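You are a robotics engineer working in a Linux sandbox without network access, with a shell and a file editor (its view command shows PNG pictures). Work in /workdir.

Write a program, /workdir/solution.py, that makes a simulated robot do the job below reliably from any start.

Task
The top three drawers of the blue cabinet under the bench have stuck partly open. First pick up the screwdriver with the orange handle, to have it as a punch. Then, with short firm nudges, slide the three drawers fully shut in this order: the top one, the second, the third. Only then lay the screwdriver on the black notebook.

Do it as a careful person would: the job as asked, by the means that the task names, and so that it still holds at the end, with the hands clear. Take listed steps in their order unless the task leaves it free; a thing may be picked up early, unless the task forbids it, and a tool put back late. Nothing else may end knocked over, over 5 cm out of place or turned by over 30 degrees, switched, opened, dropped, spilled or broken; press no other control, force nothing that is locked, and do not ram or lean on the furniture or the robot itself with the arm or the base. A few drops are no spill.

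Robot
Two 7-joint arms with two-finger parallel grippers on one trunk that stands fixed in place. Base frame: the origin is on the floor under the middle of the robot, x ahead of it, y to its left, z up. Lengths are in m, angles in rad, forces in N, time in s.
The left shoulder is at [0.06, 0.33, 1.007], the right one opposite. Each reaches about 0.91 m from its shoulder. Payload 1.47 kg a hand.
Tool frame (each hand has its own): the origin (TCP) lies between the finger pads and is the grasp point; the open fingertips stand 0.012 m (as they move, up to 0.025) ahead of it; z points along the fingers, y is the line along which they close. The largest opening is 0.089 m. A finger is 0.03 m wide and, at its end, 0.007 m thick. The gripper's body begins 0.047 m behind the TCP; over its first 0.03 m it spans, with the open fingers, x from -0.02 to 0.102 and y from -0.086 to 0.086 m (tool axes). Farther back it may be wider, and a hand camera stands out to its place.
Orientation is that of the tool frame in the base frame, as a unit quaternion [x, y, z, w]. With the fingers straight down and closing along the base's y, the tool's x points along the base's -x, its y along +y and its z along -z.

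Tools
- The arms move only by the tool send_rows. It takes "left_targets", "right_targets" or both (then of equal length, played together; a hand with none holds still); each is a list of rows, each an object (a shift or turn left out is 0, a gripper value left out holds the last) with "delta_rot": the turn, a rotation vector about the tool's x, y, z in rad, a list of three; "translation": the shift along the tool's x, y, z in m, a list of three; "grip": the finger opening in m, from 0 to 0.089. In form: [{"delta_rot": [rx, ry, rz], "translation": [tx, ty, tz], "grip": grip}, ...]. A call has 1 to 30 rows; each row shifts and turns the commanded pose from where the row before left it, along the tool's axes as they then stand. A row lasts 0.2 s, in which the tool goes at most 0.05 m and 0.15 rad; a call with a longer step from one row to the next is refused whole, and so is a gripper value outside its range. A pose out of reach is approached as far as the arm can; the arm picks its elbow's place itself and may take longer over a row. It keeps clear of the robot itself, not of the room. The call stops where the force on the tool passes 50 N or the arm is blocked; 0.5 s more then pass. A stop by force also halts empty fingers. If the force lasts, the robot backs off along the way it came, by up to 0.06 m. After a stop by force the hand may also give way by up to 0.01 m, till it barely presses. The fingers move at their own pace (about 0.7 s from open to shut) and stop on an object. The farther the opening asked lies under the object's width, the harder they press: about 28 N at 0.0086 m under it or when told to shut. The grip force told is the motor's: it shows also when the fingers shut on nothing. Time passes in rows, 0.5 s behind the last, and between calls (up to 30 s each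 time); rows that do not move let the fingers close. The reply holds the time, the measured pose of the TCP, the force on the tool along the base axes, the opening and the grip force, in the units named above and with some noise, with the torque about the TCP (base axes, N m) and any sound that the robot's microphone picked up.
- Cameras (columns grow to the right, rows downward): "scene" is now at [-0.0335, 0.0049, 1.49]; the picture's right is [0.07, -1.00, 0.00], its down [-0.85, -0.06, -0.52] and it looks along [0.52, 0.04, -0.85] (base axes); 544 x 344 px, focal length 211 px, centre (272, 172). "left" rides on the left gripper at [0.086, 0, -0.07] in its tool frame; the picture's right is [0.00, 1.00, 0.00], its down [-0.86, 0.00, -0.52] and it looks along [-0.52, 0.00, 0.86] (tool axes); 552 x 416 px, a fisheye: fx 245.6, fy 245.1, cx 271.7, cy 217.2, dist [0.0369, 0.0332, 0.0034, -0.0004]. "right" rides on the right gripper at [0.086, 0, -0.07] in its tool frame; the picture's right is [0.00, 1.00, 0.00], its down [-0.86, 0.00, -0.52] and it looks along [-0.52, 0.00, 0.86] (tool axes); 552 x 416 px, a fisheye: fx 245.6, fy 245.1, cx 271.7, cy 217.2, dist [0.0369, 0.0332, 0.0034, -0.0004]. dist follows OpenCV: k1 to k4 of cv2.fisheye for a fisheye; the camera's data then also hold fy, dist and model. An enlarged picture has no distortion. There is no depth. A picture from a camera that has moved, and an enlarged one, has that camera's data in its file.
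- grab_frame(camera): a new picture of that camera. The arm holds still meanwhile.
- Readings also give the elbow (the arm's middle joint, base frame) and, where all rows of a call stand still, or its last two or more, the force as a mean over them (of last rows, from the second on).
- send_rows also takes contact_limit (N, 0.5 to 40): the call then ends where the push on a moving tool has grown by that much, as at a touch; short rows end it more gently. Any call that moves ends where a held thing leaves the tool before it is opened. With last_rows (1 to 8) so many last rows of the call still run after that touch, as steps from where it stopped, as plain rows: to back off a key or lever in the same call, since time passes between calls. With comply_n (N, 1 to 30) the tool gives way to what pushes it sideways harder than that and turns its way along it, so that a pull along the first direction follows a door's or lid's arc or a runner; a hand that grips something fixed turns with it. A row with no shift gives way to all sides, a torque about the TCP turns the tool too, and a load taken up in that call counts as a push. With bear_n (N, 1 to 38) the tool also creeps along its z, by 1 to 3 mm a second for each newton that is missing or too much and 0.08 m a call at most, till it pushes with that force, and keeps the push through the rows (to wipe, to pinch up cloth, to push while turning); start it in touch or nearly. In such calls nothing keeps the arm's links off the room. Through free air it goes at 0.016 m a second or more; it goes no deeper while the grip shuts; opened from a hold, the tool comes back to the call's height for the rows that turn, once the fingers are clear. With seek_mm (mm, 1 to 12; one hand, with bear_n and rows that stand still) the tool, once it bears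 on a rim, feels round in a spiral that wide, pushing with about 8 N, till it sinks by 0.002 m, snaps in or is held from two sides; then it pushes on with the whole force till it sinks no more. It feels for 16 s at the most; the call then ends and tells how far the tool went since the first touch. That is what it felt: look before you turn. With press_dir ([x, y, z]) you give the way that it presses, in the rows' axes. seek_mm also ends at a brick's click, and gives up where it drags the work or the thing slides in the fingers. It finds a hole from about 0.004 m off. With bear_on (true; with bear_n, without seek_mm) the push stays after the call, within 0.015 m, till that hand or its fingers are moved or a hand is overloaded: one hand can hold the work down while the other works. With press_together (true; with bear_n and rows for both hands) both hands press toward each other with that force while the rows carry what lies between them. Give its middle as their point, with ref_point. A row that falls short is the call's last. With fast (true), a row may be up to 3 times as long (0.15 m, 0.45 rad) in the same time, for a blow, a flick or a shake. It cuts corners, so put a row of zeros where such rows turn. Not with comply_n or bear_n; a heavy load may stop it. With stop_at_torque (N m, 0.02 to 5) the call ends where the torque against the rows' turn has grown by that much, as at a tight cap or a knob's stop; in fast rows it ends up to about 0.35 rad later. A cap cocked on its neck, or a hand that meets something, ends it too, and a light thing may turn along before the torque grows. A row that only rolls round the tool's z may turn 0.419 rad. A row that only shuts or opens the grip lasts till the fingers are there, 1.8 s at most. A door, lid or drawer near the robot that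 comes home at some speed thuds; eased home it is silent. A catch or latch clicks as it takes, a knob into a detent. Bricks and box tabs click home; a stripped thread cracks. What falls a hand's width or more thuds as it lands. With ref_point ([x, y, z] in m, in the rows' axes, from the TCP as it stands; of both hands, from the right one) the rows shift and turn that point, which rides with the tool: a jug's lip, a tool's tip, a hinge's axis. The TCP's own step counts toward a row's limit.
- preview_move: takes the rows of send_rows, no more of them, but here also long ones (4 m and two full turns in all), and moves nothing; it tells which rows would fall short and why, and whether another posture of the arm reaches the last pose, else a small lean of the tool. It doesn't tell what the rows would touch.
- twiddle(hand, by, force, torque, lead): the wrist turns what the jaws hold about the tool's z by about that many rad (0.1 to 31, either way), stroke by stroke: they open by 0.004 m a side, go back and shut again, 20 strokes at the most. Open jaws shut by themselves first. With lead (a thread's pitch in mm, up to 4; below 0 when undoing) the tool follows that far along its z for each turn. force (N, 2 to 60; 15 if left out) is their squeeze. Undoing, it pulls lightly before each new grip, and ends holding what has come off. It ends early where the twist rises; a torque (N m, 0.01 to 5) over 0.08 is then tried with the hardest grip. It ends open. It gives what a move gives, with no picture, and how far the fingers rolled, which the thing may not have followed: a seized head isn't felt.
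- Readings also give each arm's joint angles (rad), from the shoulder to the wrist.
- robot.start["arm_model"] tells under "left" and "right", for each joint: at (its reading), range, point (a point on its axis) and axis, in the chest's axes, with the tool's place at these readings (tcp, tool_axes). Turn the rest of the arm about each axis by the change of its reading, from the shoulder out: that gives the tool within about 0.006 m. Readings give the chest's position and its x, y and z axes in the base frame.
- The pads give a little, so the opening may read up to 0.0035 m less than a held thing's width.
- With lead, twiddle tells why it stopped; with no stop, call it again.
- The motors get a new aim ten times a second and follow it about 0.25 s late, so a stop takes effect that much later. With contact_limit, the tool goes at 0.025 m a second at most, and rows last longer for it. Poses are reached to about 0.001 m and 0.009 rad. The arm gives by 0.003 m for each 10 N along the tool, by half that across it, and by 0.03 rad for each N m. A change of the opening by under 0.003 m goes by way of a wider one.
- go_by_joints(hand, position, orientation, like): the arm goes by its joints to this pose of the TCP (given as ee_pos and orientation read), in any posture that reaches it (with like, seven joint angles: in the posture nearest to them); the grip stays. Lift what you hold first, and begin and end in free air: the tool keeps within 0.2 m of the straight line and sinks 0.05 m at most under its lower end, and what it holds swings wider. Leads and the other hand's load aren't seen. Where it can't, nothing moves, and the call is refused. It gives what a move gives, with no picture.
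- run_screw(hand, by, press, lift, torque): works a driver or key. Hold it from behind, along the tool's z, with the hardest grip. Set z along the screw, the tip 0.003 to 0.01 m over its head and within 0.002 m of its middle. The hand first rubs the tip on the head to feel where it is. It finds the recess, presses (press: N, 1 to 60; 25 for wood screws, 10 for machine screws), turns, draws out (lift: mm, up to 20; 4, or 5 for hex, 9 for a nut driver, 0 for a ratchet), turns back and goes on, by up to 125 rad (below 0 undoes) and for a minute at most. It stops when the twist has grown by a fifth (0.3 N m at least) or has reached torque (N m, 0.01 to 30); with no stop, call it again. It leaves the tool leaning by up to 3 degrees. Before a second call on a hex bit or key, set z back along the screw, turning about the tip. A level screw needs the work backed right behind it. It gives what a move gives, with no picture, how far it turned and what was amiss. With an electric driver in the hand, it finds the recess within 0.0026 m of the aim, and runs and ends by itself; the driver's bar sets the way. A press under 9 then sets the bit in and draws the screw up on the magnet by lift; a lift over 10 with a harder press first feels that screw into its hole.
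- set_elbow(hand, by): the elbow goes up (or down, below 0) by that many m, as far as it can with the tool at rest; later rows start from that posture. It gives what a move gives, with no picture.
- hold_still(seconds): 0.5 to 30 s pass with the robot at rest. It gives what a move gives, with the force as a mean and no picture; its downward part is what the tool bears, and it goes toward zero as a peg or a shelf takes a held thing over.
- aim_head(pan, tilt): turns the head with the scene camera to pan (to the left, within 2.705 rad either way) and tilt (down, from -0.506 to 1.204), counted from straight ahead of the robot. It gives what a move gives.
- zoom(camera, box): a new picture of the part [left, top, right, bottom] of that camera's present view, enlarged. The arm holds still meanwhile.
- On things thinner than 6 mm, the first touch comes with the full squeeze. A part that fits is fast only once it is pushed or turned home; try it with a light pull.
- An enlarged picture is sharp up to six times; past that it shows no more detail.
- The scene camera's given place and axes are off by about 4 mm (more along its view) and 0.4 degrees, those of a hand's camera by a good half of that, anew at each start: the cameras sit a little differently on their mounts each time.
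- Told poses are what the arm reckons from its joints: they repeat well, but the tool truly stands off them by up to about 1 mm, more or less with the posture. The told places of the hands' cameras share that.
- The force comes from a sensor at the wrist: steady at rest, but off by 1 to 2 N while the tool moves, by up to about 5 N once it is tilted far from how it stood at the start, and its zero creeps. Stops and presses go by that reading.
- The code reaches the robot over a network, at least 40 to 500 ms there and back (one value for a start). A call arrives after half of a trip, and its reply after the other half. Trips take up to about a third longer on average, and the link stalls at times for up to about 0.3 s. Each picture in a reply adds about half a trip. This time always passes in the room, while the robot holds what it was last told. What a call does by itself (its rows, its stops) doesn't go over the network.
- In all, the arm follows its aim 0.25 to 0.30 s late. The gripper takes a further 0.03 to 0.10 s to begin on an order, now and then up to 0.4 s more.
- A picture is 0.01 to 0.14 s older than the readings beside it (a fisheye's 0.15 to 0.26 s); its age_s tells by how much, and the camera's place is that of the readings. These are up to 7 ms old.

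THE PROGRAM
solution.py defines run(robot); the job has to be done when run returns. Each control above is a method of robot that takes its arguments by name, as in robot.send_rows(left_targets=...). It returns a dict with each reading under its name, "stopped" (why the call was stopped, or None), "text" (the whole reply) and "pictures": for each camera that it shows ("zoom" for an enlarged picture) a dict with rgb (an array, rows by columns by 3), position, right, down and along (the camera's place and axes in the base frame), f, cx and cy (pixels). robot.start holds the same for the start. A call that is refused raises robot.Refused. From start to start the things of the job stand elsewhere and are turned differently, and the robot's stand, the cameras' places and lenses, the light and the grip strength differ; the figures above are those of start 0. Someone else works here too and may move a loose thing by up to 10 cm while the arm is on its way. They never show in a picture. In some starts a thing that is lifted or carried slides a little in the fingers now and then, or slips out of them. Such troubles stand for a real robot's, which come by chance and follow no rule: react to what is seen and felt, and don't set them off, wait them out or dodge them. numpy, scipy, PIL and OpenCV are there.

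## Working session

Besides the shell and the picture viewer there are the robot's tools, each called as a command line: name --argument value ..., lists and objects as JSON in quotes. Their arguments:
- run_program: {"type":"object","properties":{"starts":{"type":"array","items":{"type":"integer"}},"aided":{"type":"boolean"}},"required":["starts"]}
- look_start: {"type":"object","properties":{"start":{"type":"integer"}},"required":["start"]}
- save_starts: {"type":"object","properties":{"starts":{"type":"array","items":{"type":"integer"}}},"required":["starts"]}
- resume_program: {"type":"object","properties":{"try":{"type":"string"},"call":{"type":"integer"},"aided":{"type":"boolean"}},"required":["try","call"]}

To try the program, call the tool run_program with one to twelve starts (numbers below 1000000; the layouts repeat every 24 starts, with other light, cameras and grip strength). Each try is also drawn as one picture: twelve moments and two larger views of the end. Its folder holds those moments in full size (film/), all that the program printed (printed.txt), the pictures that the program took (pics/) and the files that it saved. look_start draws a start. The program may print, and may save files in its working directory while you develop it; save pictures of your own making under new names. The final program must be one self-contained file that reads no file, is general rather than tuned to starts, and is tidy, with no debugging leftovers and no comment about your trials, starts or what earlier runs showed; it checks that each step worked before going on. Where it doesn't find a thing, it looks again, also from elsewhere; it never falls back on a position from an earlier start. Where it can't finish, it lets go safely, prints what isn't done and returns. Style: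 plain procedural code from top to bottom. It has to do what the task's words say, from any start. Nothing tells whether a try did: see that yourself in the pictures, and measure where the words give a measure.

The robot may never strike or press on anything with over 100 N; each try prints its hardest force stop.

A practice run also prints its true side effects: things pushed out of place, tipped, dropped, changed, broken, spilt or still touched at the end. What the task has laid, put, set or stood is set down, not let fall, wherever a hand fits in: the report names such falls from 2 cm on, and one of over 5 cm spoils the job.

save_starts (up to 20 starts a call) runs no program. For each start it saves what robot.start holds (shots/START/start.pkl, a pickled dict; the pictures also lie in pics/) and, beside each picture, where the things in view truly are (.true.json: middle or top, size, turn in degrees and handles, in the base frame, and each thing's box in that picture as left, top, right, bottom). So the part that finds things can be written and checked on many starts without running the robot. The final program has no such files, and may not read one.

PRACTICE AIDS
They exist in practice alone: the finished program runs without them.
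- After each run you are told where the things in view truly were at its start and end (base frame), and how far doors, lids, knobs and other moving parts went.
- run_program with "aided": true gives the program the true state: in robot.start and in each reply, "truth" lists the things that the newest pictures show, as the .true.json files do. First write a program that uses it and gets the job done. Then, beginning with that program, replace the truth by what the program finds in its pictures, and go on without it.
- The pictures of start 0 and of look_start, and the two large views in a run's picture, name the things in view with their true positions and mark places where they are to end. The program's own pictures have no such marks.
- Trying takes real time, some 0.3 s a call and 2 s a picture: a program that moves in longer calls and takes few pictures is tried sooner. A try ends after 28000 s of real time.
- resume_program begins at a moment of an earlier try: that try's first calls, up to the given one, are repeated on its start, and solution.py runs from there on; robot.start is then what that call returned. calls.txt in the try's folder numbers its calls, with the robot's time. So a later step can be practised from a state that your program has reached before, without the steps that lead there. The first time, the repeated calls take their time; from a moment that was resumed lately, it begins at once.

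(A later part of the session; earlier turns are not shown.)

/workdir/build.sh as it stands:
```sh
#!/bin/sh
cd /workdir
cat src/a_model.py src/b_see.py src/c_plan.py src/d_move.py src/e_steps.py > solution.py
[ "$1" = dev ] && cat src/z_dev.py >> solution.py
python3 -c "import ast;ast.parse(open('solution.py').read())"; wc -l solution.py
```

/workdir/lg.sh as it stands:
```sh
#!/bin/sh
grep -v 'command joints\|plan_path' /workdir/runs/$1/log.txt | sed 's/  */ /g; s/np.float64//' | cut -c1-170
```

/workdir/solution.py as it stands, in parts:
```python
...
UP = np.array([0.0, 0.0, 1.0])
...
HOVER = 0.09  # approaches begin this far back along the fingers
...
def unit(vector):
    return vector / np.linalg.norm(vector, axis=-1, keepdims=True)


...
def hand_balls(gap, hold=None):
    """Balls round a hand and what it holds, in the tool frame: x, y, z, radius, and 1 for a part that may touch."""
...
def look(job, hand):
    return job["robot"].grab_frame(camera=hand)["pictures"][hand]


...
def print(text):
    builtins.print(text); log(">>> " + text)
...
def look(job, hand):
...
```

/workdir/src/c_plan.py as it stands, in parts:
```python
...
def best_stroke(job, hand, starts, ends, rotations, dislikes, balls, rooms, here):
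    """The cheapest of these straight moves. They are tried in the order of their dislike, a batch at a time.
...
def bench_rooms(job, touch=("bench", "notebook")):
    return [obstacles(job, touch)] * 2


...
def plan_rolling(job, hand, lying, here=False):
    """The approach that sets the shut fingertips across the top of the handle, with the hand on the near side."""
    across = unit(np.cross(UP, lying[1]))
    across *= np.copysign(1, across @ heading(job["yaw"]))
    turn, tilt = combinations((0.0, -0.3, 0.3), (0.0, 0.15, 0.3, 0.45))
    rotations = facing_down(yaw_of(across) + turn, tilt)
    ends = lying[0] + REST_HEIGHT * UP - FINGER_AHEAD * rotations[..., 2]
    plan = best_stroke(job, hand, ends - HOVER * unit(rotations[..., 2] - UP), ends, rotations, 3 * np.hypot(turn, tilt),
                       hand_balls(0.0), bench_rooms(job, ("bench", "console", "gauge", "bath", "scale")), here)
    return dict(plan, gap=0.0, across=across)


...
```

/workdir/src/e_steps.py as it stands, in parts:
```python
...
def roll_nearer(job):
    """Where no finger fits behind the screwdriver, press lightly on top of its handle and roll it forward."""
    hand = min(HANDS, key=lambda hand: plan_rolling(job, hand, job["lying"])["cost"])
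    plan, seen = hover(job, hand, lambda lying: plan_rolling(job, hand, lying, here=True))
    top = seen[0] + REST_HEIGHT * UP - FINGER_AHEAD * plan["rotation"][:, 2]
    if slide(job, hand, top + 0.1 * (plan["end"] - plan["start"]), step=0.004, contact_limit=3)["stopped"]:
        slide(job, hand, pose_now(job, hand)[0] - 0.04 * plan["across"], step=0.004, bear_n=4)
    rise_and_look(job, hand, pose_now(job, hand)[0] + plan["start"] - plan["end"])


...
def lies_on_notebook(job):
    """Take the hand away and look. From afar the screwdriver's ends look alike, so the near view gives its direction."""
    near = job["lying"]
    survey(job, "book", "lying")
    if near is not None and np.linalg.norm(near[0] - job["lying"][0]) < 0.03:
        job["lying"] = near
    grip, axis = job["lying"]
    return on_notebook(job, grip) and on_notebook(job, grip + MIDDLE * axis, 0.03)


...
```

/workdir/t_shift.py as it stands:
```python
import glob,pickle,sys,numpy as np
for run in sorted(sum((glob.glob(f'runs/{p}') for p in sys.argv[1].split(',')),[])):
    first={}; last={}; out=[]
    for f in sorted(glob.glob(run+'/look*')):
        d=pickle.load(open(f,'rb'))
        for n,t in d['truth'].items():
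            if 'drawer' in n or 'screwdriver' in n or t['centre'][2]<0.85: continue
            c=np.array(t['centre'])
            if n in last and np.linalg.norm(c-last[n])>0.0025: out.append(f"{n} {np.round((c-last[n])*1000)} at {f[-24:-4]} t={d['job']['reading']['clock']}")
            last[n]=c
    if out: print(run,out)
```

run_program --starts '[72,75,77,78,79,80,81,83,84,85,86,87]' --aided true

```text
start 72: the program ran to its end; ended at 159 s after 112 calls; force stops 0; side effects: none; picture: runs/033_start72/film.png
truly, at the start (base frame, m): cross screwdriver middle [0.675, 0.024, 0.915], turned 3.0 degrees; top drawer cabinet drawer middle [0.702, 0.066, 0.706], slid to 0.08 (shut 0.0, open 0.375); second drawer cabinet drawer middle [0.688, 0.052, 0.634], slid to 0.1 (shut 0.0, open 0.375); third drawer cabinet drawer middle [0.674, 0.038, 0.562], slid to 0.12 (shut 0.0, open 0.375); notebook middle [0.539, 0.249, 0.906], turned -31.0 degrees; reset button middle [0.623, 0.431, 0.962], slid to -0.0 (shut 0.0, open 0.004)
truly, at the end (base frame, m): cross screwdriver middle [0.537, 0.248, 0.928], turned 29.0 degrees; top drawer cabinet drawer middle [0.759, 0.123, 0.706], slid to -0.0 (shut 0.0, open 0.375); second drawer cabinet drawer middle [0.759, 0.123, 0.634], slid to -0.0 (shut 0.0, open 0.375); third drawer cabinet drawer middle [0.759, 0.123, 0.562], slid to -0.0 (shut 0.0, open 0.375); notebook middle [0.539, 0.25, 0.906], turned -31.0 degrees; orange switch cable middle [0.436, 0.784, 1.069]; start button middle [0.5, 0.554, 0.962], slid to -0.0 (shut 0.0, open 0.004); focus button middle [0.541, 0.513, 0.962], slid to -0.0 (shut 0.0, open 0.004); laser switch middle [0.569, 0.615, 0.967], turned to 90.0 degrees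 (shut 0.0, open 90.0); park button middle [0.582, 0.472, 0.962], slid to -0.0 (shut 0.0, open 0.004); lamp switch middle [0.621, 0.562, 0.967], turned to 90.0 degrees (shut 0.0, open 90.0); reset button middle [0.623, 0.431, 0.962], slid to -0.0 (shut 0.0, open 0.004)
truly, parts that move: top drawer cabinet drawer slides from 0 (shut) to 375 (open) mm: 80 at the start, 0 to 80 on the way, -0 at the end; second drawer cabinet drawer slides from 0 (shut) to 375 (open) mm: 100 at the start, 0 to 100 on the way, -0 at the end; third drawer cabinet drawer slides from 0 (shut) to 375 (open) mm: 120 at the start, 0 to 120 on the way, -0 at the end; reset button slides from 0 (shut) to 4 (open) mm: -0 at the start, -0 to -0 on the way, -0 at the end; start button slides from 0 (shut) to 4 (open) mm: -0 at the start, -0 to -0 on the way, -0 at the end; focus button slides from 0 (shut) to 4 (open) mm: -0 at the start, -0 to -0 on the way, -0 at the end; park button slides from 0 (shut) to 4 (open) mm: -0 at the start, -0 to -0 on the way, -0 at the end; laser switch turns from 0 (shut) to 90 (open) degrees: 90 at the start, 90 to 90 on the way, 90 at the end
Done: the three drawers are shut and the screwdriver lies on the notebook.

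start 75: the program ran to its end; ended at 186 s after 131 calls; force stops 0; side effects: none; picture: runs/033_start75/film.png
truly, at the start (base frame, m): cross screwdriver middle [0.771, -0.066, 0.915], turned -124.0 degrees; top drawer cabinet drawer middle [0.743, -0.05, 0.706], slid to 0.08 (shut 0.0, open 0.375); second drawer cabinet drawer middle [0.723, -0.05, 0.634], slid to 0.1 (shut 0.0, open 0.375); third drawer cabinet drawer middle [0.703, -0.05, 0.562], slid to 0.12 (shut 0.0, open 0.375); notebook middle [0.74, 0.175, 0.906], turned 169.0 degrees
truly, at the end (base frame, m): cross screwdriver middle [0.738, 0.178, 0.928], turned -71.0 degrees; top drawer cabinet drawer middle [0.823, -0.05, 0.706], slid to -0.0 (shut 0.0, open 0.375); second drawer cabinet drawer middle [0.823, -0.05, 0.634], slid to -0.0 (shut 0.0, open 0.375); third drawer cabinet drawer middle [0.823, -0.05, 0.562], slid to -0.0 (shut 0.0, open 0.375); notebook middle [0.741, 0.175, 0.906], turned 169.0 degrees
truly, parts that move: top drawer cabinet drawer slides from 0 (shut) to 375 (open) mm: 80 at the start, 0 to 80 on the way, -0 at the end; second drawer cabinet drawer slides from 0 (shut) to 375 (open) mm: 100 at the start, -0 to 100 on the way, -0 at the end; third drawer cabinet drawer slides from 0 (shut) to 375 (open) mm: 120 at the start, 0 to 120 on the way, -0 at the end; gauge plunger slides from 0 (shut) to 25 (open) mm: -0 at the start, -0 to -0 on the way, -0 at the end; emergency stop slides from 0 (shut) to 8 (open) mm: 0 at the start, 0 to 0 on the way, 0 at the end; reset button slides from 0 (shut) to 4 (open) mm: -0 at the start, -0 to -0 on the way, -0 at the end; main switch turns from 0 (shut) to 90 (open) degrees: 90 at the start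, 90 to 90 on the way, 90 at the end; park button slides from 0 (shut) to 4 (open) mm: -0 at the start, -0 to -0 on the way, -0 at the end
Trying again: the screwdriver did not come to rest where it should.
Done: the three drawers are shut and the screwdriver lies on the notebook.

start 77: the program ran to its end; ended at 157 s after 123 calls; force stops 0; side effects: none; picture: runs/033_start77/film.png
truly, at the start (base frame, m): cross screwdriver middle [0.605, -0.225, 0.915], turned -80.0 degrees; top drawer cabinet drawer middle [0.593, -0.2, 0.706], slid to 0.08 (shut 0.0, open 0.375); second drawer cabinet drawer middle [0.573, -0.2, 0.634], slid to 0.1 (shut 0.0, open 0.375); third drawer cabinet drawer middle [0.553, -0.2, 0.562], slid to 0.12 (shut 0.0, open 0.375); notebook middle [0.6, 0.167, 0.906], turned 30.0 degrees; emergency stop middle [0.8, 0.034, 0.984], slid to 0.0 (shut 0.0, open 0.008); gauge plunger middle [0.821, -0.105, 1.088], slid to -0.0 (shut 0.0, open 0.025); reset button middle [0.795, 0.114, 0.962], slid to -0.0 (shut 0.0, open 0.004); park button middle [0.795, 0.172, 0.962], slid to -0.0 (shut 0.0, open 0.004); focus button middle [0.795, 0.23, 0.962], slid to -0.0 (shut 0.0, open 0.004); digital gauge middle [0.845, -0.105, 1.005], turned -90.0 degrees; main switch middle [0.887, 0.034, 0.966], turned to 90.0 degrees (shut 0.0, open 90.0)
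truly, at the end (base frame, m): cross screwdriver middle [0.602, 0.175, 0.928], turned 75.0 degrees; top drawer cabinet drawer middle [0.673, -0.2, 0.706], slid to -0.0 (shut 0.0, open 0.375); second drawer cabinet drawer middle [0.673, -0.2, 0.634], slid to -0.0 (shut 0.0, open 0.375); third drawer cabinet drawer middle [0.673, -0.2, 0.562], slid to -0.0 (shut 0.0, open 0.375); notebook middle [0.6, 0.167, 0.906], turned 30.0 degrees
truly, parts that move: top drawer cabinet drawer slides from 0 (shut) to 375 (open) mm: 80 at the start, 0 to 80 on the way, -0 at the end; second drawer cabinet drawer slides from 0 (shut) to 375 (open) mm: 100 at the start, -0 to 100 on the way, -0 at the end; third drawer cabinet drawer slides from 0 (shut) to 375 (open) mm: 120 at the start, 0 to 120 on the way, -0 at the end; emergency stop slides from 0 (shut) to 8 (open) mm: 0 at the start, 0 to 0 on the way, 0 at the end; gauge plunger slides from 0 (shut) to 25 (open) mm: -0 at the start, -0 to -0 on the way, -0 at the end; reset button slides from 0 (shut) to 4 (open) mm: -0 at the start, -0 to -0 on the way, -0 at the end; park button slides from 0 (shut) to 4 (open) mm: -0 at the start, -0 to -0 on the way, -0 at the end; focus button slides from 0 (shut) to 4 (open) mm: -0 at the start, -0 to -0 on the way, -0 at the end
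Done: the three drawers are shut and the screwdriver lies on the notebook.

start 78: the program ran to its end; ended at 232 s after 159 calls; force stops 0; side effects: none; picture: runs/033_start78/film.png
truly, at the start (base frame, m): cross screwdriver middle [0.777, -0.067, 0.915], turned 180.0 degrees; top drawer cabinet drawer middle [0.793, -0.2, 0.706], slid to 0.08 (shut 0.0, open 0.375); second drawer cabinet drawer middle [0.773, -0.2, 0.634], slid to 0.1 (shut 0.0, open 0.375); third drawer cabinet drawer middle [0.753, -0.2, 0.562], slid to 0.12 (shut 0.0, open 0.375); notebook middle [0.745, 0.21, 0.906], turned 176.0 degrees
truly, at the end (base frame, m): cross screwdriver middle [0.738, 0.205, 0.928], turned -66.0 degrees; top drawer cabinet drawer middle [0.873, -0.2, 0.706], slid to -0.0 (shut 0.0, open 0.375); second drawer cabinet drawer middle [0.873, -0.2, 0.634], slid to -0.0 (shut 0.0, open 0.375); third drawer cabinet drawer middle [0.873, -0.2, 0.562], slid to -0.0 (shut 0.0, open 0.375); notebook middle [0.745, 0.21, 0.906], turned 176.0 degrees
truly, parts that move: top drawer cabinet drawer slides from 0 (shut) to 375 (open) mm: 80 at the start, 0 to 80 on the way, -0 at the end; second drawer cabinet drawer slides from 0 (shut) to 375 (open) mm: 100 at the start, -0 to 100 on the way, -0 at the end; third drawer cabinet drawer slides from 0 (shut) to 375 (open) mm: 120 at the start, 0 to 120 on the way, -0 at the end; gauge plunger slides from 0 (shut) to 25 (open) mm: -0 at the start, -0 to -0 on the way, -0 at the end; emergency stop slides from 0 (shut) to 8 (open) mm: 0 at the start, 0 to 0 on the way, 0 at the end; reset button slides from 0 (shut) to 4 (open) mm: -0 at the start, -0 to -0 on the way, -0 at the end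; park button slides from 0 (shut) to 4 (open) mm: -0 at the start, -0 to -0 on the way, -0 at the end; main switch turns from 0 (shut) to 90 (open) degrees: 90 at the start, 90 to 90 on the way, 90 at the end
Done: the three drawers are shut and the screwdriver lies on the notebook.

start 79: the program ran to its end; ended at 181 s after 125 calls; force stops 0; side effects: none; picture: runs/033_start79/film.png
truly, at the start (base frame, m): cross screwdriver middle [0.482, -0.07, 0.915], turned 148.0 degrees; top drawer cabinet drawer middle [0.493, -0.2, 0.706], slid to 0.08 (shut 0.0, open 0.375); second drawer cabinet drawer middle [0.473, -0.2, 0.634], slid to 0.1 (shut 0.0, open 0.375); third drawer cabinet drawer middle [0.453, -0.2, 0.562], slid to 0.12 (shut 0.0, open 0.375); notebook middle [0.554, 0.161, 0.906], turned 6.0 degrees; bath timer dial middle [0.692, -0.465, 0.97], turned to 0.0 degrees (shut 0.0, open 90.0); parts scale tare button middle [0.679, -0.34, 0.919], slid to -0.0 (shut 0.0, open 0.002); bath start button middle [0.692, -0.57, 0.965], slid to -0.0 (shut 0.0, open 0.004); bath lid middle [0.785, -0.515, 1.042], turned -90.0 degrees; ultrasonic bath middle [0.758, -0.515, 0.965], turned -90.0 degrees; extractor switch middle [0.701, -0.725, 1.082], turned to 0.0 degrees (shut 0.0, open 90.0); parts scale middle [0.765, -0.285, 0.909], turned -90.0 degrees; gauge plunger middle [0.721, -0.105, 1.088], slid to -0.0 (shut 0.0, open 0.025); emergency stop middle [0.7, 0.034, 0.984], slid to 0.0 (shut 0.0, open 0.008)
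truly, at the end (base frame, m): cross screwdriver middle [0.55, 0.162, 0.928], turned 66.0 degrees; top drawer cabinet drawer middle [0.573, -0.2, 0.706], slid to -0.0 (shut 0.0, open 0.375); second drawer cabinet drawer middle [0.573, -0.2, 0.634], slid to -0.0 (shut 0.0, open 0.375); third drawer cabinet drawer middle [0.573, -0.2, 0.562], slid to -0.0 (shut 0.0, open 0.375); notebook middle [0.554, 0.161, 0.906], turned 6.0 degrees
truly, parts that move: top drawer cabinet drawer slides from 0 (shut) to 375 (open) mm: 80 at the start, -0 to 80 on the way, -0 at the end; second drawer cabinet drawer slides from 0 (shut) to 375 (open) mm: 100 at the start, -0 to 100 on the way, -0 at the end; third drawer cabinet drawer slides from 0 (shut) to 375 (open) mm: 120 at the start, -0 to 120 on the way, -0 at the end; bath timer dial turns from 0 (shut) to 90 (open) degrees: 0 at the start, 0 to 0 on the way, 0 at the end; parts scale tare button slides from 0 (shut) to 2 (open) mm: -0 at the start, -0 to -0 on the way, -0 at the end; bath start button slides from 0 (shut) to 4 (open) mm: -0 at the start, -0 to -0 on the way, -0 at the end; extractor switch turns from 0 (shut) to 90 (open) degrees: 0 at the start, 0 to 0 on the way, 0 at the end; gauge plunger slides from 0 (shut) to 25 (open) mm: -0 at the start, -0 to -0 on the way, -0 at the end
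Done: the three drawers are shut and the screwdriver lies on the notebook.

start 80: the program ran to its end; ended at 137 s after 100 calls; force stops 0; side effects: none; picture: runs/033_start80/film.png
truly, at the start (base frame, m): cross screwdriver middle [0.564, -0.057, 0.915], turned 132.0 degrees; top drawer cabinet drawer middle [0.593, -0.1, 0.706], slid to 0.08 (shut 0.0, open 0.375); second drawer cabinet drawer middle [0.573, -0.1, 0.634], slid to 0.1 (shut 0.0, open 0.375); third drawer cabinet drawer middle [0.553, -0.1, 0.562], slid to 0.12 (shut 0.0, open 0.375); notebook middle [0.571, 0.329, 0.906], turned -35.0 degrees
truly, at the end (base frame, m): cross screwdriver middle [0.576, 0.33, 0.928], turned 85.0 degrees; top drawer cabinet drawer middle [0.673, -0.1, 0.706], slid to -0.0 (shut 0.0, open 0.375); second drawer cabinet drawer middle [0.673, -0.1, 0.634], slid to -0.0 (shut 0.0, open 0.375); third drawer cabinet drawer middle [0.673, -0.1, 0.562], slid to -0.0 (shut 0.0, open 0.375); notebook middle [0.571, 0.329, 0.906], turned -35.0 degrees
truly, parts that move: top drawer cabinet drawer slides from 0 (shut) to 375 (open) mm: 80 at the start, 0 to 80 on the way, -0 at the end; second drawer cabinet drawer slides from 0 (shut) to 375 (open) mm: 100 at the start, -0 to 100 on the way, -0 at the end; third drawer cabinet drawer slides from 0 (shut) to 375 (open) mm: 120 at the start, 0 to 120 on the way, -0 at the end; focus button slides from 0 (shut) to 4 (open) mm: -0 at the start, -0 to -0 on the way, -0 at the end; start button slides from 0 (shut) to 4 (open) mm: -0 at the start, -0 to -0 on the way, -0 at the end; park button slides from 0 (shut) to 4 (open) mm: -0 at the start, -0 to -0 on the way, -0 at the end;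 reset button slides from 0 (shut) to 4 (open) mm: -0 at the start, -0 to -0 on the way, -0 at the end; emergency stop slides from 0 (shut) to 8 (open) mm: 0 at the start, 0 to 0 on the way, 0 at the end
Done: the three drawers are shut and the screwdriver lies on the notebook.

start 81: the program ran to its end; ended at 183 s after 129 calls; force stops 0; side effects: none; picture: runs/033_start81/film.png
truly, at the start (base frame, m): cross screwdriver middle [0.621, -0.011, 0.915], turned -30.0 degrees; top drawer cabinet drawer middle [0.593, -0.1, 0.706], slid to 0.08 (shut 0.0, open 0.375); second drawer cabinet drawer middle [0.573, -0.1, 0.634], slid to 0.1 (shut 0.0, open 0.375); third drawer cabinet drawer middle [0.553, -0.1, 0.562], slid to 0.12 (shut 0.0, open 0.375); notebook middle [0.56, 0.195, 0.906], turned -176.0 degrees
truly, at the end (base frame, m): cross screwdriver middle [0.556, 0.195, 0.928], turned 64.0 degrees; top drawer cabinet drawer middle [0.673, -0.1, 0.706], slid to -0.0 (shut 0.0, open 0.375); second drawer cabinet drawer middle [0.673, -0.1, 0.634], slid to -0.0 (shut 0.0, open 0.375); third drawer cabinet drawer middle [0.673, -0.1, 0.562], slid to -0.0 (shut 0.0, open 0.375); notebook middle [0.561, 0.196, 0.906], turned -176.0 degrees
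truly, parts that move: top drawer cabinet drawer slides from 0 (shut) to 375 (open) mm: 80 at the start, -0 to 80 on the way, -0 at the end; second drawer cabinet drawer slides from 0 (shut) to 375 (open) mm: 100 at the start, -0 to 100 on the way, -0 at the end; third drawer cabinet drawer slides from 0 (shut) to 375 (open) mm: 120 at the start, -0 to 120 on the way, -0 at the end; start button slides from 0 (shut) to 4 (open) mm: -0 at the start, -0 to -0 on the way, -0 at the end; gauge plunger slides from 0 (shut) to 25 (open) mm: -0 at the start, -0 to -0 on the way, -0 at the end; emergency stop slides from 0 (shut) to 8 (open) mm: 0 at the start, 0 to 0 on the way, 0 at the end; reset button slides from 0 (shut) to 4 (open) mm: -0 at the start, -0 to -0 on the way, -0 at the end; park button slides from 0 (shut) to 4 (open) mm: -0 at the start, -0 to -0 on the way, -0 at the end
Trying again: the screwdriver slipped out of the fingers.
Done: the three drawers are shut and the screwdriver lies on the notebook.

start 83: the program ran to its end; ended at 140 s after 109 calls; force stops 0; side effects: none; picture: runs/033_start83/film.png
truly, at the start (base frame, m): cross screwdriver middle [0.62, -0.1, 0.915], turned 29.0 degrees; top drawer cabinet drawer middle [0.593, -0.2, 0.706], slid to 0.08 (shut 0.0, open 0.375); second drawer cabinet drawer middle [0.573, -0.2, 0.634], slid to 0.1 (shut 0.0, open 0.375); third drawer cabinet drawer middle [0.553, -0.2, 0.562], slid to 0.12 (shut 0.0, open 0.375); notebook middle [0.621, 0.25, 0.906], turned -82.0 degrees; emergency stop middle [0.8, 0.034, 0.984], slid to 0.0 (shut 0.0, open 0.008); reset button middle [0.795, 0.114, 0.962], slid to -0.0 (shut 0.0, open 0.004)
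truly, at the end (base frame, m): cross screwdriver middle [0.596, 0.228, 0.928], turned 51.0 degrees; top drawer cabinet drawer middle [0.673, -0.2, 0.706], slid to 0.0 (shut 0.0, open 0.375); second drawer cabinet drawer middle [0.673, -0.2, 0.634], slid to -0.0 (shut 0.0, open 0.375); third drawer cabinet drawer middle [0.673, -0.2, 0.562], slid to -0.0 (shut 0.0, open 0.375); notebook middle [0.621, 0.25, 0.906], turned -82.0 degrees
truly, parts that move: top drawer cabinet drawer slides from 0 (shut) to 375 (open) mm: 80 at the start, 0 to 80 on the way, 0 at the end; second drawer cabinet drawer slides from 0 (shut) to 375 (open) mm: 100 at the start, -0 to 100 on the way, -0 at the end; third drawer cabinet drawer slides from 0 (shut) to 375 (open) mm: 120 at the start, -0 to 120 on the way, -0 at the end; emergency stop slides from 0 (shut) to 8 (open) mm: 0 at the start, 0 to 0 on the way, 0 at the end; reset button slides from 0 (shut) to 4 (open) mm: -0 at the start, -0 to -0 on the way, -0 at the end; gauge plunger slides from 0 (shut) to 25 (open) mm: -0 at the start, -0 to -0 on the way, -0 at the end; parts scale tare button slides from 0 (shut) to 2 (open) mm: -0 at the start, -0 to -0 on the way, -0 at the end; park button slides from 0 (shut) to 4 (open) mm: -0 at the start, -0 to -0 on the way, -0 at the end
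Done: the three drawers are shut and the screwdriver lies on the notebook.

start 84: the program ran to its end; ended at 177 s after 131 calls; force stops 0; side effects: none; picture: runs/033_start84/film.png
truly, at the start (base frame, m): cross screwdriver middle [0.581, -0.298, 0.915], turned -173.0 degrees; top drawer cabinet drawer middle [0.593, -0.15, 0.706], slid to 0.08 (shut 0.0, open 0.375); second drawer cabinet drawer middle [0.573, -0.15, 0.634], slid to 0.1 (shut 0.0, open 0.375); third drawer cabinet drawer middle [0.553, -0.15, 0.562], slid to 0.12 (shut 0.0, open 0.375); notebook middle [0.571, 0.101, 0.906], turned 135.0 degrees; gauge plunger middle [0.821, -0.055, 1.088], slid to -0.0 (shut 0.0, open 0.025); emergency stop middle [0.8, 0.084, 0.984], slid to 0.0 (shut 0.0, open 0.008)
truly, at the end (base frame, m): cross screwdriver middle [0.575, 0.108, 0.928], turned 16.0 degrees; top drawer cabinet drawer middle [0.673, -0.15, 0.706], slid to -0.0 (shut 0.0, open 0.375); second drawer cabinet drawer middle [0.673, -0.15, 0.634], slid to -0.0 (shut 0.0, open 0.375); third drawer cabinet drawer middle [0.673, -0.15, 0.562], slid to -0.0 (shut 0.0, open 0.375); notebook middle [0.571, 0.101, 0.906], turned 135.0 degrees
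truly, parts that move: top drawer cabinet drawer slides from 0 (shut) to 375 (open) mm: 80 at the start, 0 to 80 on the way, -0 at the end; second drawer cabinet drawer slides from 0 (shut) to 375 (open) mm: 100 at the start, -0 to 100 on the way, -0 at the end; third drawer cabinet drawer slides from 0 (shut) to 375 (open) mm: 120 at the start, 0 to 120 on the way, -0 at the end; gauge plunger slides from 0 (shut) to 25 (open) mm: -0 at the start, -0 to -0 on the way, -0 at the end; emergency stop slides from 0 (shut) to 8 (open) mm: 0 at the start, 0 to 0 on the way, 0 at the end; reset button slides from 0 (shut) to 4 (open) mm: -0 at the start, -0 to -0 on the way, -0 at the end; park button slides from 0 (shut) to 4 (open) mm: -0 at the start, -0 to -0 on the way, -0 at the end; focus button slides from 0 (shut) to 4 (open) mm: -0 at the start, -0 to -0 on the way, -0 at the end
Done: the three drawers are shut and the screwdriver lies on the notebook.

start 85: the program ran to its end; ended at 151 s after 117 calls; force stops 0; side effects: none; picture: runs/033_start85/film.png
truly, at the start (base frame, m): cross screwdriver middle [0.607, 0.021, 0.915], turned -175.0 degrees; top drawer cabinet drawer middle [0.593, -0.05, 0.706], slid to 0.08 (shut 0.0, open 0.375); second drawer cabinet drawer middle [0.573, -0.05, 0.634], slid to 0.1 (shut 0.0, open 0.375); third drawer cabinet drawer middle [0.553, -0.05, 0.562], slid to 0.12 (shut 0.0, open 0.375); notebook middle [0.631, 0.24, 0.906], turned 156.0 degrees
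truly, at the end (base frame, m): cross screwdriver middle [0.633, 0.243, 0.928], turned -145.0 degrees; top drawer cabinet drawer middle [0.673, -0.05, 0.706], slid to -0.0 (shut 0.0, open 0.375); second drawer cabinet drawer middle [0.673, -0.05, 0.634], slid to -0.0 (shut 0.0, open 0.375); third drawer cabinet drawer middle [0.673, -0.05, 0.562], slid to -0.0 (shut 0.0, open 0.375); notebook middle [0.631, 0.24, 0.906], turned 156.0 degrees
truly, parts that move: top drawer cabinet drawer slides from 0 (shut) to 375 (open) mm: 80 at the start, 0 to 80 on the way, -0 at the end; second drawer cabinet drawer slides from 0 (shut) to 375 (open) mm: 100 at the start, 0 to 100 on the way, -0 at the end; third drawer cabinet drawer slides from 0 (shut) to 375 (open) mm: 120 at the start, 0 to 120 on the way, -0 at the end; gauge plunger slides from 0 (shut) to 25 (open) mm: -0 at the start, -0 to -0 on the way, -0 at the end; emergency stop slides from 0 (shut) to 8 (open) mm: 0 at the start, 0 to 0 on the way, 0 at the end; parts scale tare button slides from 0 (shut) to 2 (open) mm: -0 at the start, -0 to -0 on the way, -0 at the end; reset button slides from 0 (shut) to 4 (open) mm: -0 at the start, -0 to -0 on the way, -0 at the end; main switch turns from 0 (shut) to 90 (open) degrees: 90 at the start, 90 to 90 on the way, 90 at the end
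Trying again: the fingers did not come down round the handle.
Done: the three drawers are shut and the screwdriver lies on the notebook.

start 86: the program ran to its end; ended at 197 s after 140 calls; force stops 0; side effects: none; picture: runs/033_start86/film.png
truly, at the start (base frame, m): cross screwdriver middle [0.654, -0.251, 0.915], turned 31.0 degrees; top drawer cabinet drawer middle [0.693, -0.1, 0.706], slid to 0.08 (shut 0.0, open 0.375); second drawer cabinet drawer middle [0.673, -0.1, 0.634], slid to 0.1 (shut 0.0, open 0.375); third drawer cabinet drawer middle [0.653, -0.1, 0.562], slid to 0.12 (shut 0.0, open 0.375); notebook middle [0.697, 0.385, 0.906], turned 134.0 degrees
truly, at the end (base frame, m): cross screwdriver middle [0.693, 0.388, 0.928], turned 73.0 degrees; top drawer cabinet drawer middle [0.773, -0.1, 0.706], slid to -0.0 (shut 0.0, open 0.375); second drawer cabinet drawer middle [0.773, -0.1, 0.634], slid to -0.0 (shut 0.0, open 0.375); third drawer cabinet drawer middle [0.773, -0.1, 0.562], slid to -0.0 (shut 0.0, open 0.375); notebook middle [0.697, 0.385, 0.906], turned 134.0 degrees
truly, parts that move: top drawer cabinet drawer slides from 0 (shut) to 375 (open) mm: 80 at the start, 0 to 80 on the way, -0 at the end; second drawer cabinet drawer slides from 0 (shut) to 375 (open) mm: 100 at the start, -0 to 100 on the way, -0 at the end; third drawer cabinet drawer slides from 0 (shut) to 375 (open) mm: 120 at the start, 0 to 120 on the way, -0 at the end; gauge plunger slides from 0 (shut) to 25 (open) mm: -0 at the start, -0 to -0 on the way, -0 at the end; bath timer dial turns from 0 (shut) to 90 (open) degrees: 0 at the start, 0 to 0 on the way, 0 at the end; bath start button slides from 0 (shut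) to 4 (open) mm: -0 at the start, -0 to -0 on the way, -0 at the end; fourth drawer cabinet drawer slides from 0 (shut) to 375 (open) mm: 0 at the start, 0 to 0 on the way, 0 at the end; fifth drawer cabinet drawer slides from 0 (shut) to 375 (open) mm: 0 at the start, 0 to 0 on the way, 0 at the end
Done: the three drawers are shut and the screwdriver lies on the notebook.

start 87: the program ran to its end; ended at 152 s after 118 calls; force stops 0; side effects: none; picture: runs/033_start87/film.png
truly, at the start (base frame, m): cross screwdriver middle [0.554, -0.117, 0.915], turned 30.0 degrees; top drawer cabinet drawer middle [0.561, -0.136, 0.706], slid to 0.08 (shut 0.0, open 0.375); second drawer cabinet drawer middle [0.547, -0.122, 0.634], slid to 0.1 (shut 0.0, open 0.375); third drawer cabinet drawer middle [0.532, -0.108, 0.562], slid to 0.12 (shut 0.0, open 0.375); notebook middle [0.813, 0.064, 0.906], turned 105.0 degrees; bath timer dial middle [0.514, -0.464, 0.97], turned to 0.0 degrees (shut 0.0, open 90.0); parts scale tare button middle [0.593, -0.367, 0.919], slid to -0.0 (shut 0.0, open 0.002); bath start button middle [0.44, -0.539, 0.965], slid to -0.0 (shut 0.0, open 0.004); marker pen middle [0.377, -0.28, 0.702], turned -114.0 degrees; magnifying glass middle [0.523, -0.149, 0.703], turned -135.0 degrees; gauge plunger middle [0.789, -0.23, 1.088], slid to -0.0 (shut 0.0, open 0.025); bath lid middle [0.545, -0.566, 1.042], turned -135.0 degrees
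truly, at the end (base frame, m): cross screwdriver middle [0.787, 0.062, 0.928], turned -31.0 degrees; top drawer cabinet drawer middle [0.617, -0.193, 0.706], slid to -0.0 (shut 0.0, open 0.375); second drawer cabinet drawer middle [0.617, -0.193, 0.634], slid to -0.0 (shut 0.0, open 0.375); third drawer cabinet drawer middle [0.617, -0.193, 0.562], slid to -0.0 (shut 0.0, open 0.375); notebook middle [0.813, 0.064, 0.906], turned 105.0 degrees; extractor switch middle [0.337, -0.655, 1.082], turned to 0.0 degrees (shut 0.0, open 90.0); extractor lid middle [0.397, -0.821, 1.076], turned to -0.0 degrees (shut 0.0, open 100.0); bath start button middle [0.44, -0.539, 0.965], slid to -0.0 (shut 0.0, open 0.004); bath lid middle [0.545, -0.566, 1.042], turned -135.0 degrees; bath timer dial middle [0.514, -0.464, 0.97], turned to 0.0 degrees (shut 0.0, open 90.0); ultrasonic bath middle [0.526, -0.547, 0.965], turned -135.0 degrees
truly, parts that move: top drawer cabinet drawer slides from 0 (shut) to 375 (open) mm: 80 at the start, 0 to 80 on the way, -0 at the end; second drawer cabinet drawer slides from 0 (shut) to 375 (open) mm: 100 at the start, -0 to 100 on the way, -0 at the end; third drawer cabinet drawer slides from 0 (shut) to 375 (open) mm: 120 at the start, 0 to 120 on the way, -0 at the end; bath timer dial turns from 0 (shut) to 90 (open) degrees: 0 at the start, 0 to 0 on the way, 0 at the end; parts scale tare button slides from 0 (shut) to 2 (open) mm: -0 at the start, -0 to -0 on the way, -0 at the end; bath start button slides from 0 (shut) to 4 (open) mm: -0 at the start, -0 to -0 on the way, -0 at the end; gauge plunger slides from 0 (shut) to 25 (open) mm: -0 at the start, -0 to -0 on the way, -0 at the end; extractor switch turns from 0 (shut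) to 90 (open) degrees: 0 at the start, 0 to 0 on the way, 0 at the end
Trying again: the fingers did not come down round the handle.
Done: the three drawers are shut and the screwdriver lies on the notebook.
```

```bash
cd /workdir; ./lg.sh 033_start75 | tail -20; echo; for r in 033_start*; do :; done; for d in runs/033_*; do echo -n "$d: "; grep -v 'command joints' $d/log.txt | grep "command" | tail -1 | sed 's/  */ /g' | cut -c1-110; done; python3 t_shift.py '033*'
```

```text
[ 133.1 #21] command right [ 0.049 -0.01 0.933] F [0.1, -0.3, 0.6] gap 0.032 stopped in row 14 (0.0s)
[ 136.5 #22] find_screwdriver [ 0.051 -0.001 0.915] -91 err [-0.964 3.229 0. ] -0.8 (0.3s)
[ 136.5 #22] choose_grasp ('left', 1, (0.5536921905584122)) (0.7s)
[ 147.2 #22] travel right cost 0.65 at [-0.371 -0.604 1.22 ] q [-1.048 -0.199 0. 1.511 0. 1.829 1.293] (0.0s)
[ 147.2 #22] plan_pick 0.91 gap 0.06 variant [0. 0. 0.] (0.0s)
[ 155.1 #22] travel left cost 0.91 at [0.051 0.029 1.018] q [ 0.333 0.761 0.112 0.917 0.388 1.291 -1.254] (0.0s)
[ 155.1 #23] find_screwdriver [ 0.054 -0.004 0.915] -91 err [ 1.982 -0.318 0. ] -0.8 (0.2s)
[ 159.8 #23] command left [0.054 0.004 0.93 ] F [0.1, 0.4, 0.0] gap 0.06 (0.0s)
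[ 159.8 #24] fit_lying [ 0.053 -0.005 0.915] -90 err [ 0.97 -1.013 0. ] -0.1 shares [0.671 0.865] (0.1s)
[ 162.1 #25] find_hold mid [-1.453 0. 21.778] pitch 32.3 true mid [ 0.993 0.175 15.954] pitch 32.9 y 0.02 -0.0 -0.0 -0.0 (0.3s)
[ 164.6 #26] find_hold mid [ 0.93 -0. 16.902] pitch 32.5 true mid [ 1.071 -0.677 16.084] pitch 32.7 y 0.02 -0.0 -0.0 -0.0 (0.3s)
[ 167.6 #26] travel left cost 0.41 at [0.086 0.324 1.03 ] q [-0.142 0.507 0.121 1.284 0.448 1.231 -1.402] (0.0s)
[ 167.6 #27] find_notebook [0.112 0.234 0.913] 80 err [-2.766 0.309] 1.2 (0.8s)
[ 167.6 #28] find_hold mid [ 0.721 -0. 17.061] pitch 32.3 true mid [ 0.602 0.152 16.186] pitch 31.5 y 0.01 -0.0 -0.0 -0.0 (0.2s)
[ 175.7 #28] command left [0.091 0.297 0.942] F [0.7, 0.1, 0.4] gap 0.0332 stopped in row 16 (0.0s)
[ 178.6 #29] find_screwdriver [0.096 0.289 0.928] -72 err [ 0.856 -0.177 0. ] -0.7 (0.3s)
[ 185.3 #29] travel left cost 0.29 at [-0.144 0.05 1.217] q [ 0.127 0.085 0.72 1.345 -0.336 1.474 -2.319] (0.0s)
[ 185.3 #30] find_notebook [0.107 0.232 0.913] 78 err [-1.166 -1.697] -0.5 (0.8s)
[ 185.3 #30] find_screwdriver [0.089 0.285 0.928] -71 err [ 1.534 -4.59 0. ] 0.0 (0.3s)
>>> Done: the three drawers are shut and the screwdriver lies on the notebook.

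runs/033_start72: [ 147.0 #20] command right [0.062 0.27 0.943] F [0.5, 0.1, 0.2] gap 0.0332 stopped in row 14 (0.0s)
runs/033_start75: [ 175.7 #28] command left [0.091 0.297 0.942] F [0.7, 0.1, 0.4] gap 0.0332 stopped in row 16 (0.0s)
runs/033_start77: [ 140.8 #20] command right [0.108 0.321 0.942] F [0.2, 0.2, 0.2] gap 0.0333 stopped in row 14 (0.0s)
runs/033_start78: [ 221.2 #27] command left [0.042 0.471 0.947] F [-0.3, 0.2, 0.8] gap 0.034 stopped in row 14 (0.0s)
runs/033_start79: [ 171.4 #22] command right [0.152 0.321 0.943] F [0.3, 0.6, -0.1] gap 0.0332 stopped in row 13 (0.0s)
runs/033_start80: [ 128.9 #20] command left [0.093 0.382 0.942] F [-0.4, 0.0, 0.9] gap 0.0332 stopped in row 13 (0.0s)
runs/033_start81: [ 174.1 #24] command right [0.061 0.253 0.943] F [0.1, 0.8, -0.3] gap 0.0316 stopped in row 14 (0.0s)
runs/033_start83: [ 131.2 #20] command right [0.087 0.385 0.942] F [0.3, 0.4, 0.3] gap 0.0328 stopped in row 16 (0.0s)
runs/033_start84: [ 167.6 #20] command right [0.041 0.243 0.939] F [0.0, 0.7, -0.2] gap 0.0331 stopped in row 14 (0.0s)
runs/033_start85: [ 143.6 #23] command left [0.196 0.343 0.943] F [-0.1, 0.3, 0.2] gap 0.0319 stopped in row 14 (0.0s)
runs/033_start86: [ 181.3 #26] command left [0.104 0.437 0.941] F [0.7, 0.5, 0.8] gap 0.0336 stopped in row 15 (0.0s)
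runs/033_start87: [ 140.2 #23] command left [0.079 0.286 0.941] F [0.7, 0.7, 0.4] gap 0.0316 stopped in row 15 (0.0s)
```

```bash
cd /workdir && ./lg.sh 033_start75 | tail -32 | head -13; ls runs/033_start75/film
```

```text
[ 94.2 #17] command right [-0.147 -0.252 0.588] F [0.1, -0.3, -1.2] gap 0.032 heard: click (0.0s)
[ 98.1 #17] command right [-0.125 -0.252 0.589] F [-1.0, 0.1, -1.0] gap 0.032 stopped in row 11 (0.0s)
[ 105.2 #17] travel right cost 0.29 at [-0.144 0.05 1.217] q [ 0.768 0.03 0.004 1.39 -0.266 1.449 -2.367] (0.3s)
[ 105.2 #18] find_notebook [0.107 0.23 0.913] 78 err [-8.041 -3.253] -1.1 (0.9s)
[ 105.2 #18] find_openings [ 0.002 -0.002 -0.002] eye [-0.25 0.051 1.249] origin [ 0.624 -0.058 0. ] yaw -0.27 (0.0s)
[ 112.6 #18] travel right cost 6.59 at [0.064 0.229 1.029] q [ 0.545 0.908 0.117 0.761 0.307 0.943 -1.207] (0.0s)
[ 112.6 #19] find_notebook [0.114 0.241 0.913] 79 err [-0.562 7.585] -0.4 (0.9s)
[ 112.6 #20] find_hold mid [-1.097 0. 18.393] pitch -24.8 true mid [-2.806 -0.314 17.129] pitch -25.3 y 0.01 -0.0 -0.0 -0.0 (0.3s)
[ 118.8 #20] command right [0.071 0.249 0.982] F [0.3, -0.2, -1.1] gap 0.032 (0.0s)
>>> Trying again: the screwdriver did not come to rest where it should.
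[ 127.3 #20] travel right cost 0.96 at [ 0.05 -0.03 1.019] q [ 0.136 0.558 0.12 1.229 0.442 1.262 -1.447] (0.2s)
[ 127.3 #21] find_hold mid [-1.41 0. 18.987] pitch -25.2 true mid [-3.011 -0.406 17.804] pitch -25.6 y 0.00 -0.0 -0.0 -0.0 (0.3s)
[ 133.1 #21] command right [ 0.049 -0.01 0.933] F [0.1, -0.3, 0.6] gap 0.032 stopped in row 14 (0.0s)
00_0s.png
01_12s.png
02_30s.png
03_42s.png
04_60s.png
05_72s.png
06_90s.png
07_101s.png
08_124s.png
09_141s.png
10_168s.png
11_186s.png
```

```bash
cd /workdir && ./build.sh && awk 'length>120{print FILENAME": "FNR": "length}' solution.py; python3 -m pyflakes solution.py 2>&1 | head; python3 -m pycodestyle --max-line-length=120 solution.py 2>&1 | head -20; python3 - <<'E'
import ast,re,collections
src=open('solution.py').read(); t=ast.parse(src)
names=collections.Counter(n.id for n in ast.walk(t) if isinstance(n,ast.Name) and isinstance(n.ctx,ast.Load))
for n in t.body:
    if isinstance(n,(ast.FunctionDef,ast.ClassDef)) and names[n.name]==0: print('unused def',n.name)
    if isinstance(n,ast.Assign):
        for x in ast.walk(n.targets[0]):
            if isinstance(x,ast.Name) and names[x.id]==0: print('unused const',x.id)
    if isinstance(n,(ast.Import,ast.ImportFrom)):
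        for a in n.names:
            if names[(a.asname or a.name)]==0: print('unused import',a.name)
for f in ast.walk(t):
    if isinstance(f,ast.FunctionDef):
        loads={n.id for n in ast.walk(f) if isinstance(n,ast.Name) and isinstance(n.ctx,ast.Load)}
        for n in ast.walk(f):
            if isinstance(n,ast.Name) and isinstance(n.ctx,ast.Store) and n.id not in loads and n.id!='_': print('unused local',f.name,n.id)
        for a in f.args.args:
            if a.arg not in loads: print('unused arg',f.name,a.arg)
        if f.end_lineno-f.lineno>32: print('long',f.name,f.end_lineno-f.lineno)
L=src.split('\n')
for i,l in enumerate(L):
    if l.startswith('# ------') and not (L[i-1]=='' and L[i-2]=='' and L[i-3]!=''): print('blank lines before',i+1)
    if l.startswith(('def ','class ')) and not (L[i-1]=='' and (L[i-2]=='' or L[i-2].startswith('# ---'))): print('spacing',i+1)
print(collections.Counter(re.findall(r'job\["(\w+)"\]',src)))
E
tail -c 200 solution.py | cat -A | tail -4; wc solution.py
```

```text
1312 solution.py
solution.py: 735: 121
solution.py: 1235: 121
python3.13: No module named pyflakes
python3.13: No module named pycodestyle
unused def run
long fit_handle 46
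long search_path 39
Counter({'holder': 19, 'yaw': 15, 'hold': 15, 'openings': 11, 'book': 11, 'shut': 11, 'lying': 11, 'arms': 10, 'origin': 8, 'robot': 6, 'setbacks': 5, 'hand': 5, 'reading': 4, 'bias': 4, 'clicked': 3, 'random': 2, 'centred': 2})
opped, as {reason}. Not done: {', '.join(undone + ['laying the screwdriver on the notebook'])}.")$
    else:$
        print("Done: the three drawers are shut and the screwdriver lies on the notebook.")$
 1312  8258 67083 solution.py
```

```bash
cd /workdir && python3 - <<'E'
p='src/c_plan.py'; s=open(p).read()
old=s[s.index("    plan = best_stroke(job, hand, ends - HOVER * unit"):s.index("    return dict(plan, gap=0.0, across=across)")]
new='''    starts = ends - HOVER * unit(rotations[..., 2] - UP)
    rooms = bench_rooms(job, ("bench", "console", "gauge", "bath", "scale"))
    plan = best_stroke(job, hand, starts, ends, rotations, 3 * np.hypot(turn, tilt), hand_balls(0.0), rooms, here)
'''
s=s.replace(old,new); open(p,'w').write(s)
p='src/e_steps.py'; s=open(p).read()
s=s.replace('''"""Take the hand away and look. From afar the screwdriver's ends look alike, so the near view gives its direction."""''','''"""Take the hand away and look. From afar the handle's ends look alike, so the near view gives its direction."""''')
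s=s.replace('''lambda hand: plan_rolling(job, hand, job["lying"])["cost"])''','''lambda side: plan_rolling(job, side, job["lying"])["cost"])''')
open(p,'w').write(s)
E
./build.sh && awk 'length>120{print FNR": "length}' solution.py; grep -n "open(\|pickle\|truth\|DEV\|start [0-9]" solution.py; sed -n '/^def hover/,/^def pick_up/p' solution.py
```

```text
1313 solution.py
def hover(job, hand, planner):
    """Bring a hand over the screwdriver and look. Gives the planner's plan and the pose as seen from near."""
    job["hand"], lying, job["lying"] = hand, job["lying"], None
    park(job, OTHER[hand])
    plan = planner(lying)
    set_grip(job, hand, plan["gap"])
    travel(job, hand, plan)
    seen = find_screwdriver(job, look(job, hand))
    if seen is None or not same_pose(seen, lying, 0.02, 0.2):
        job["lying"] = seen
        raise Setback("the screwdriver is not where it was")
    return plan, seen


def reach_handle(job, grasp, firm):
    """Bring the open fingers down round the handle. Gives the plan, with the screwdriver's pose as seen from near."""
    hand = grasp[0]
    plan, seen = hover(job, hand, lambda lying: plan_pick(job, *grasp, lying, firm, here=True))
    above, grip, rotation = grasp_poses(seen, *grasp[1:], *plan["variant"])
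    slide(job, hand, above + 0.4 * (grip - above), rotation)
    slide(job, hand, grip, rotation, contact_limit=6)
    there, shares, _ = fit_lying(job, look(job, hand), seen[0], yaw_of(seen[1]))
    down = np.linalg.norm(pose_now(job, hand)[0] - grip) < 0.005
    if not (down and max(shares) > 0.7 and same_pose(there, seen, 0.01, 0.15)):
        rise_and_look(job, hand, above)
        raise Setback("the fingers did not come down round the handle")
    return dict(plan, lying=seen, start=above, end=grip)


def roll_nearer(job):
    """Where no finger fits behind the screwdriver, press lightly on top of its handle and roll it forward."""
    hand = min(HANDS, key=lambda side: plan_rolling(job, side, job["lying"])["cost"])
    plan, seen = hover(job, hand, lambda lying: plan_rolling(job, hand, lying, here=True))
    top = seen[0] + REST_HEIGHT * UP - FINGER_AHEAD * plan["rotation"][:, 2]
    if slide(job, hand, top + 0.1 * (plan["end"] - plan["start"]), step=0.004, contact_limit=3)["stopped"]:
        slide(job, hand, pose_now(job, hand)[0] - 0.04 * plan["across"], step=0.004, bear_n=4)
    rise_and_look(job, hand, pose_now(job, hand)[0] + plan["start"] - plan["end"])


def drag_nearer(job, grasp):
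    """Where no firm grasp reaches the screwdriver, pinch it anyhow and draw it over the bench to a better place."""
    hand, plan = grasp[0], reach_handle(job, grasp, firm=False)
    if set_grip(job, hand, 0.0)[hand + "_finger_gap"] > HELD_GAP[0]:
        slide(job, hand, plan["end"] + plan_drag(job, hand, plan["lying"]) + 0.002 * UP, step=0.005, contact_limit=8)
    set_grip(job, hand, plan["gap"])
    rise_and_look(job, hand, pose_now(job, hand)[0] + plan["start"] - plan["end"])


def pick_up(job, grasp):
```

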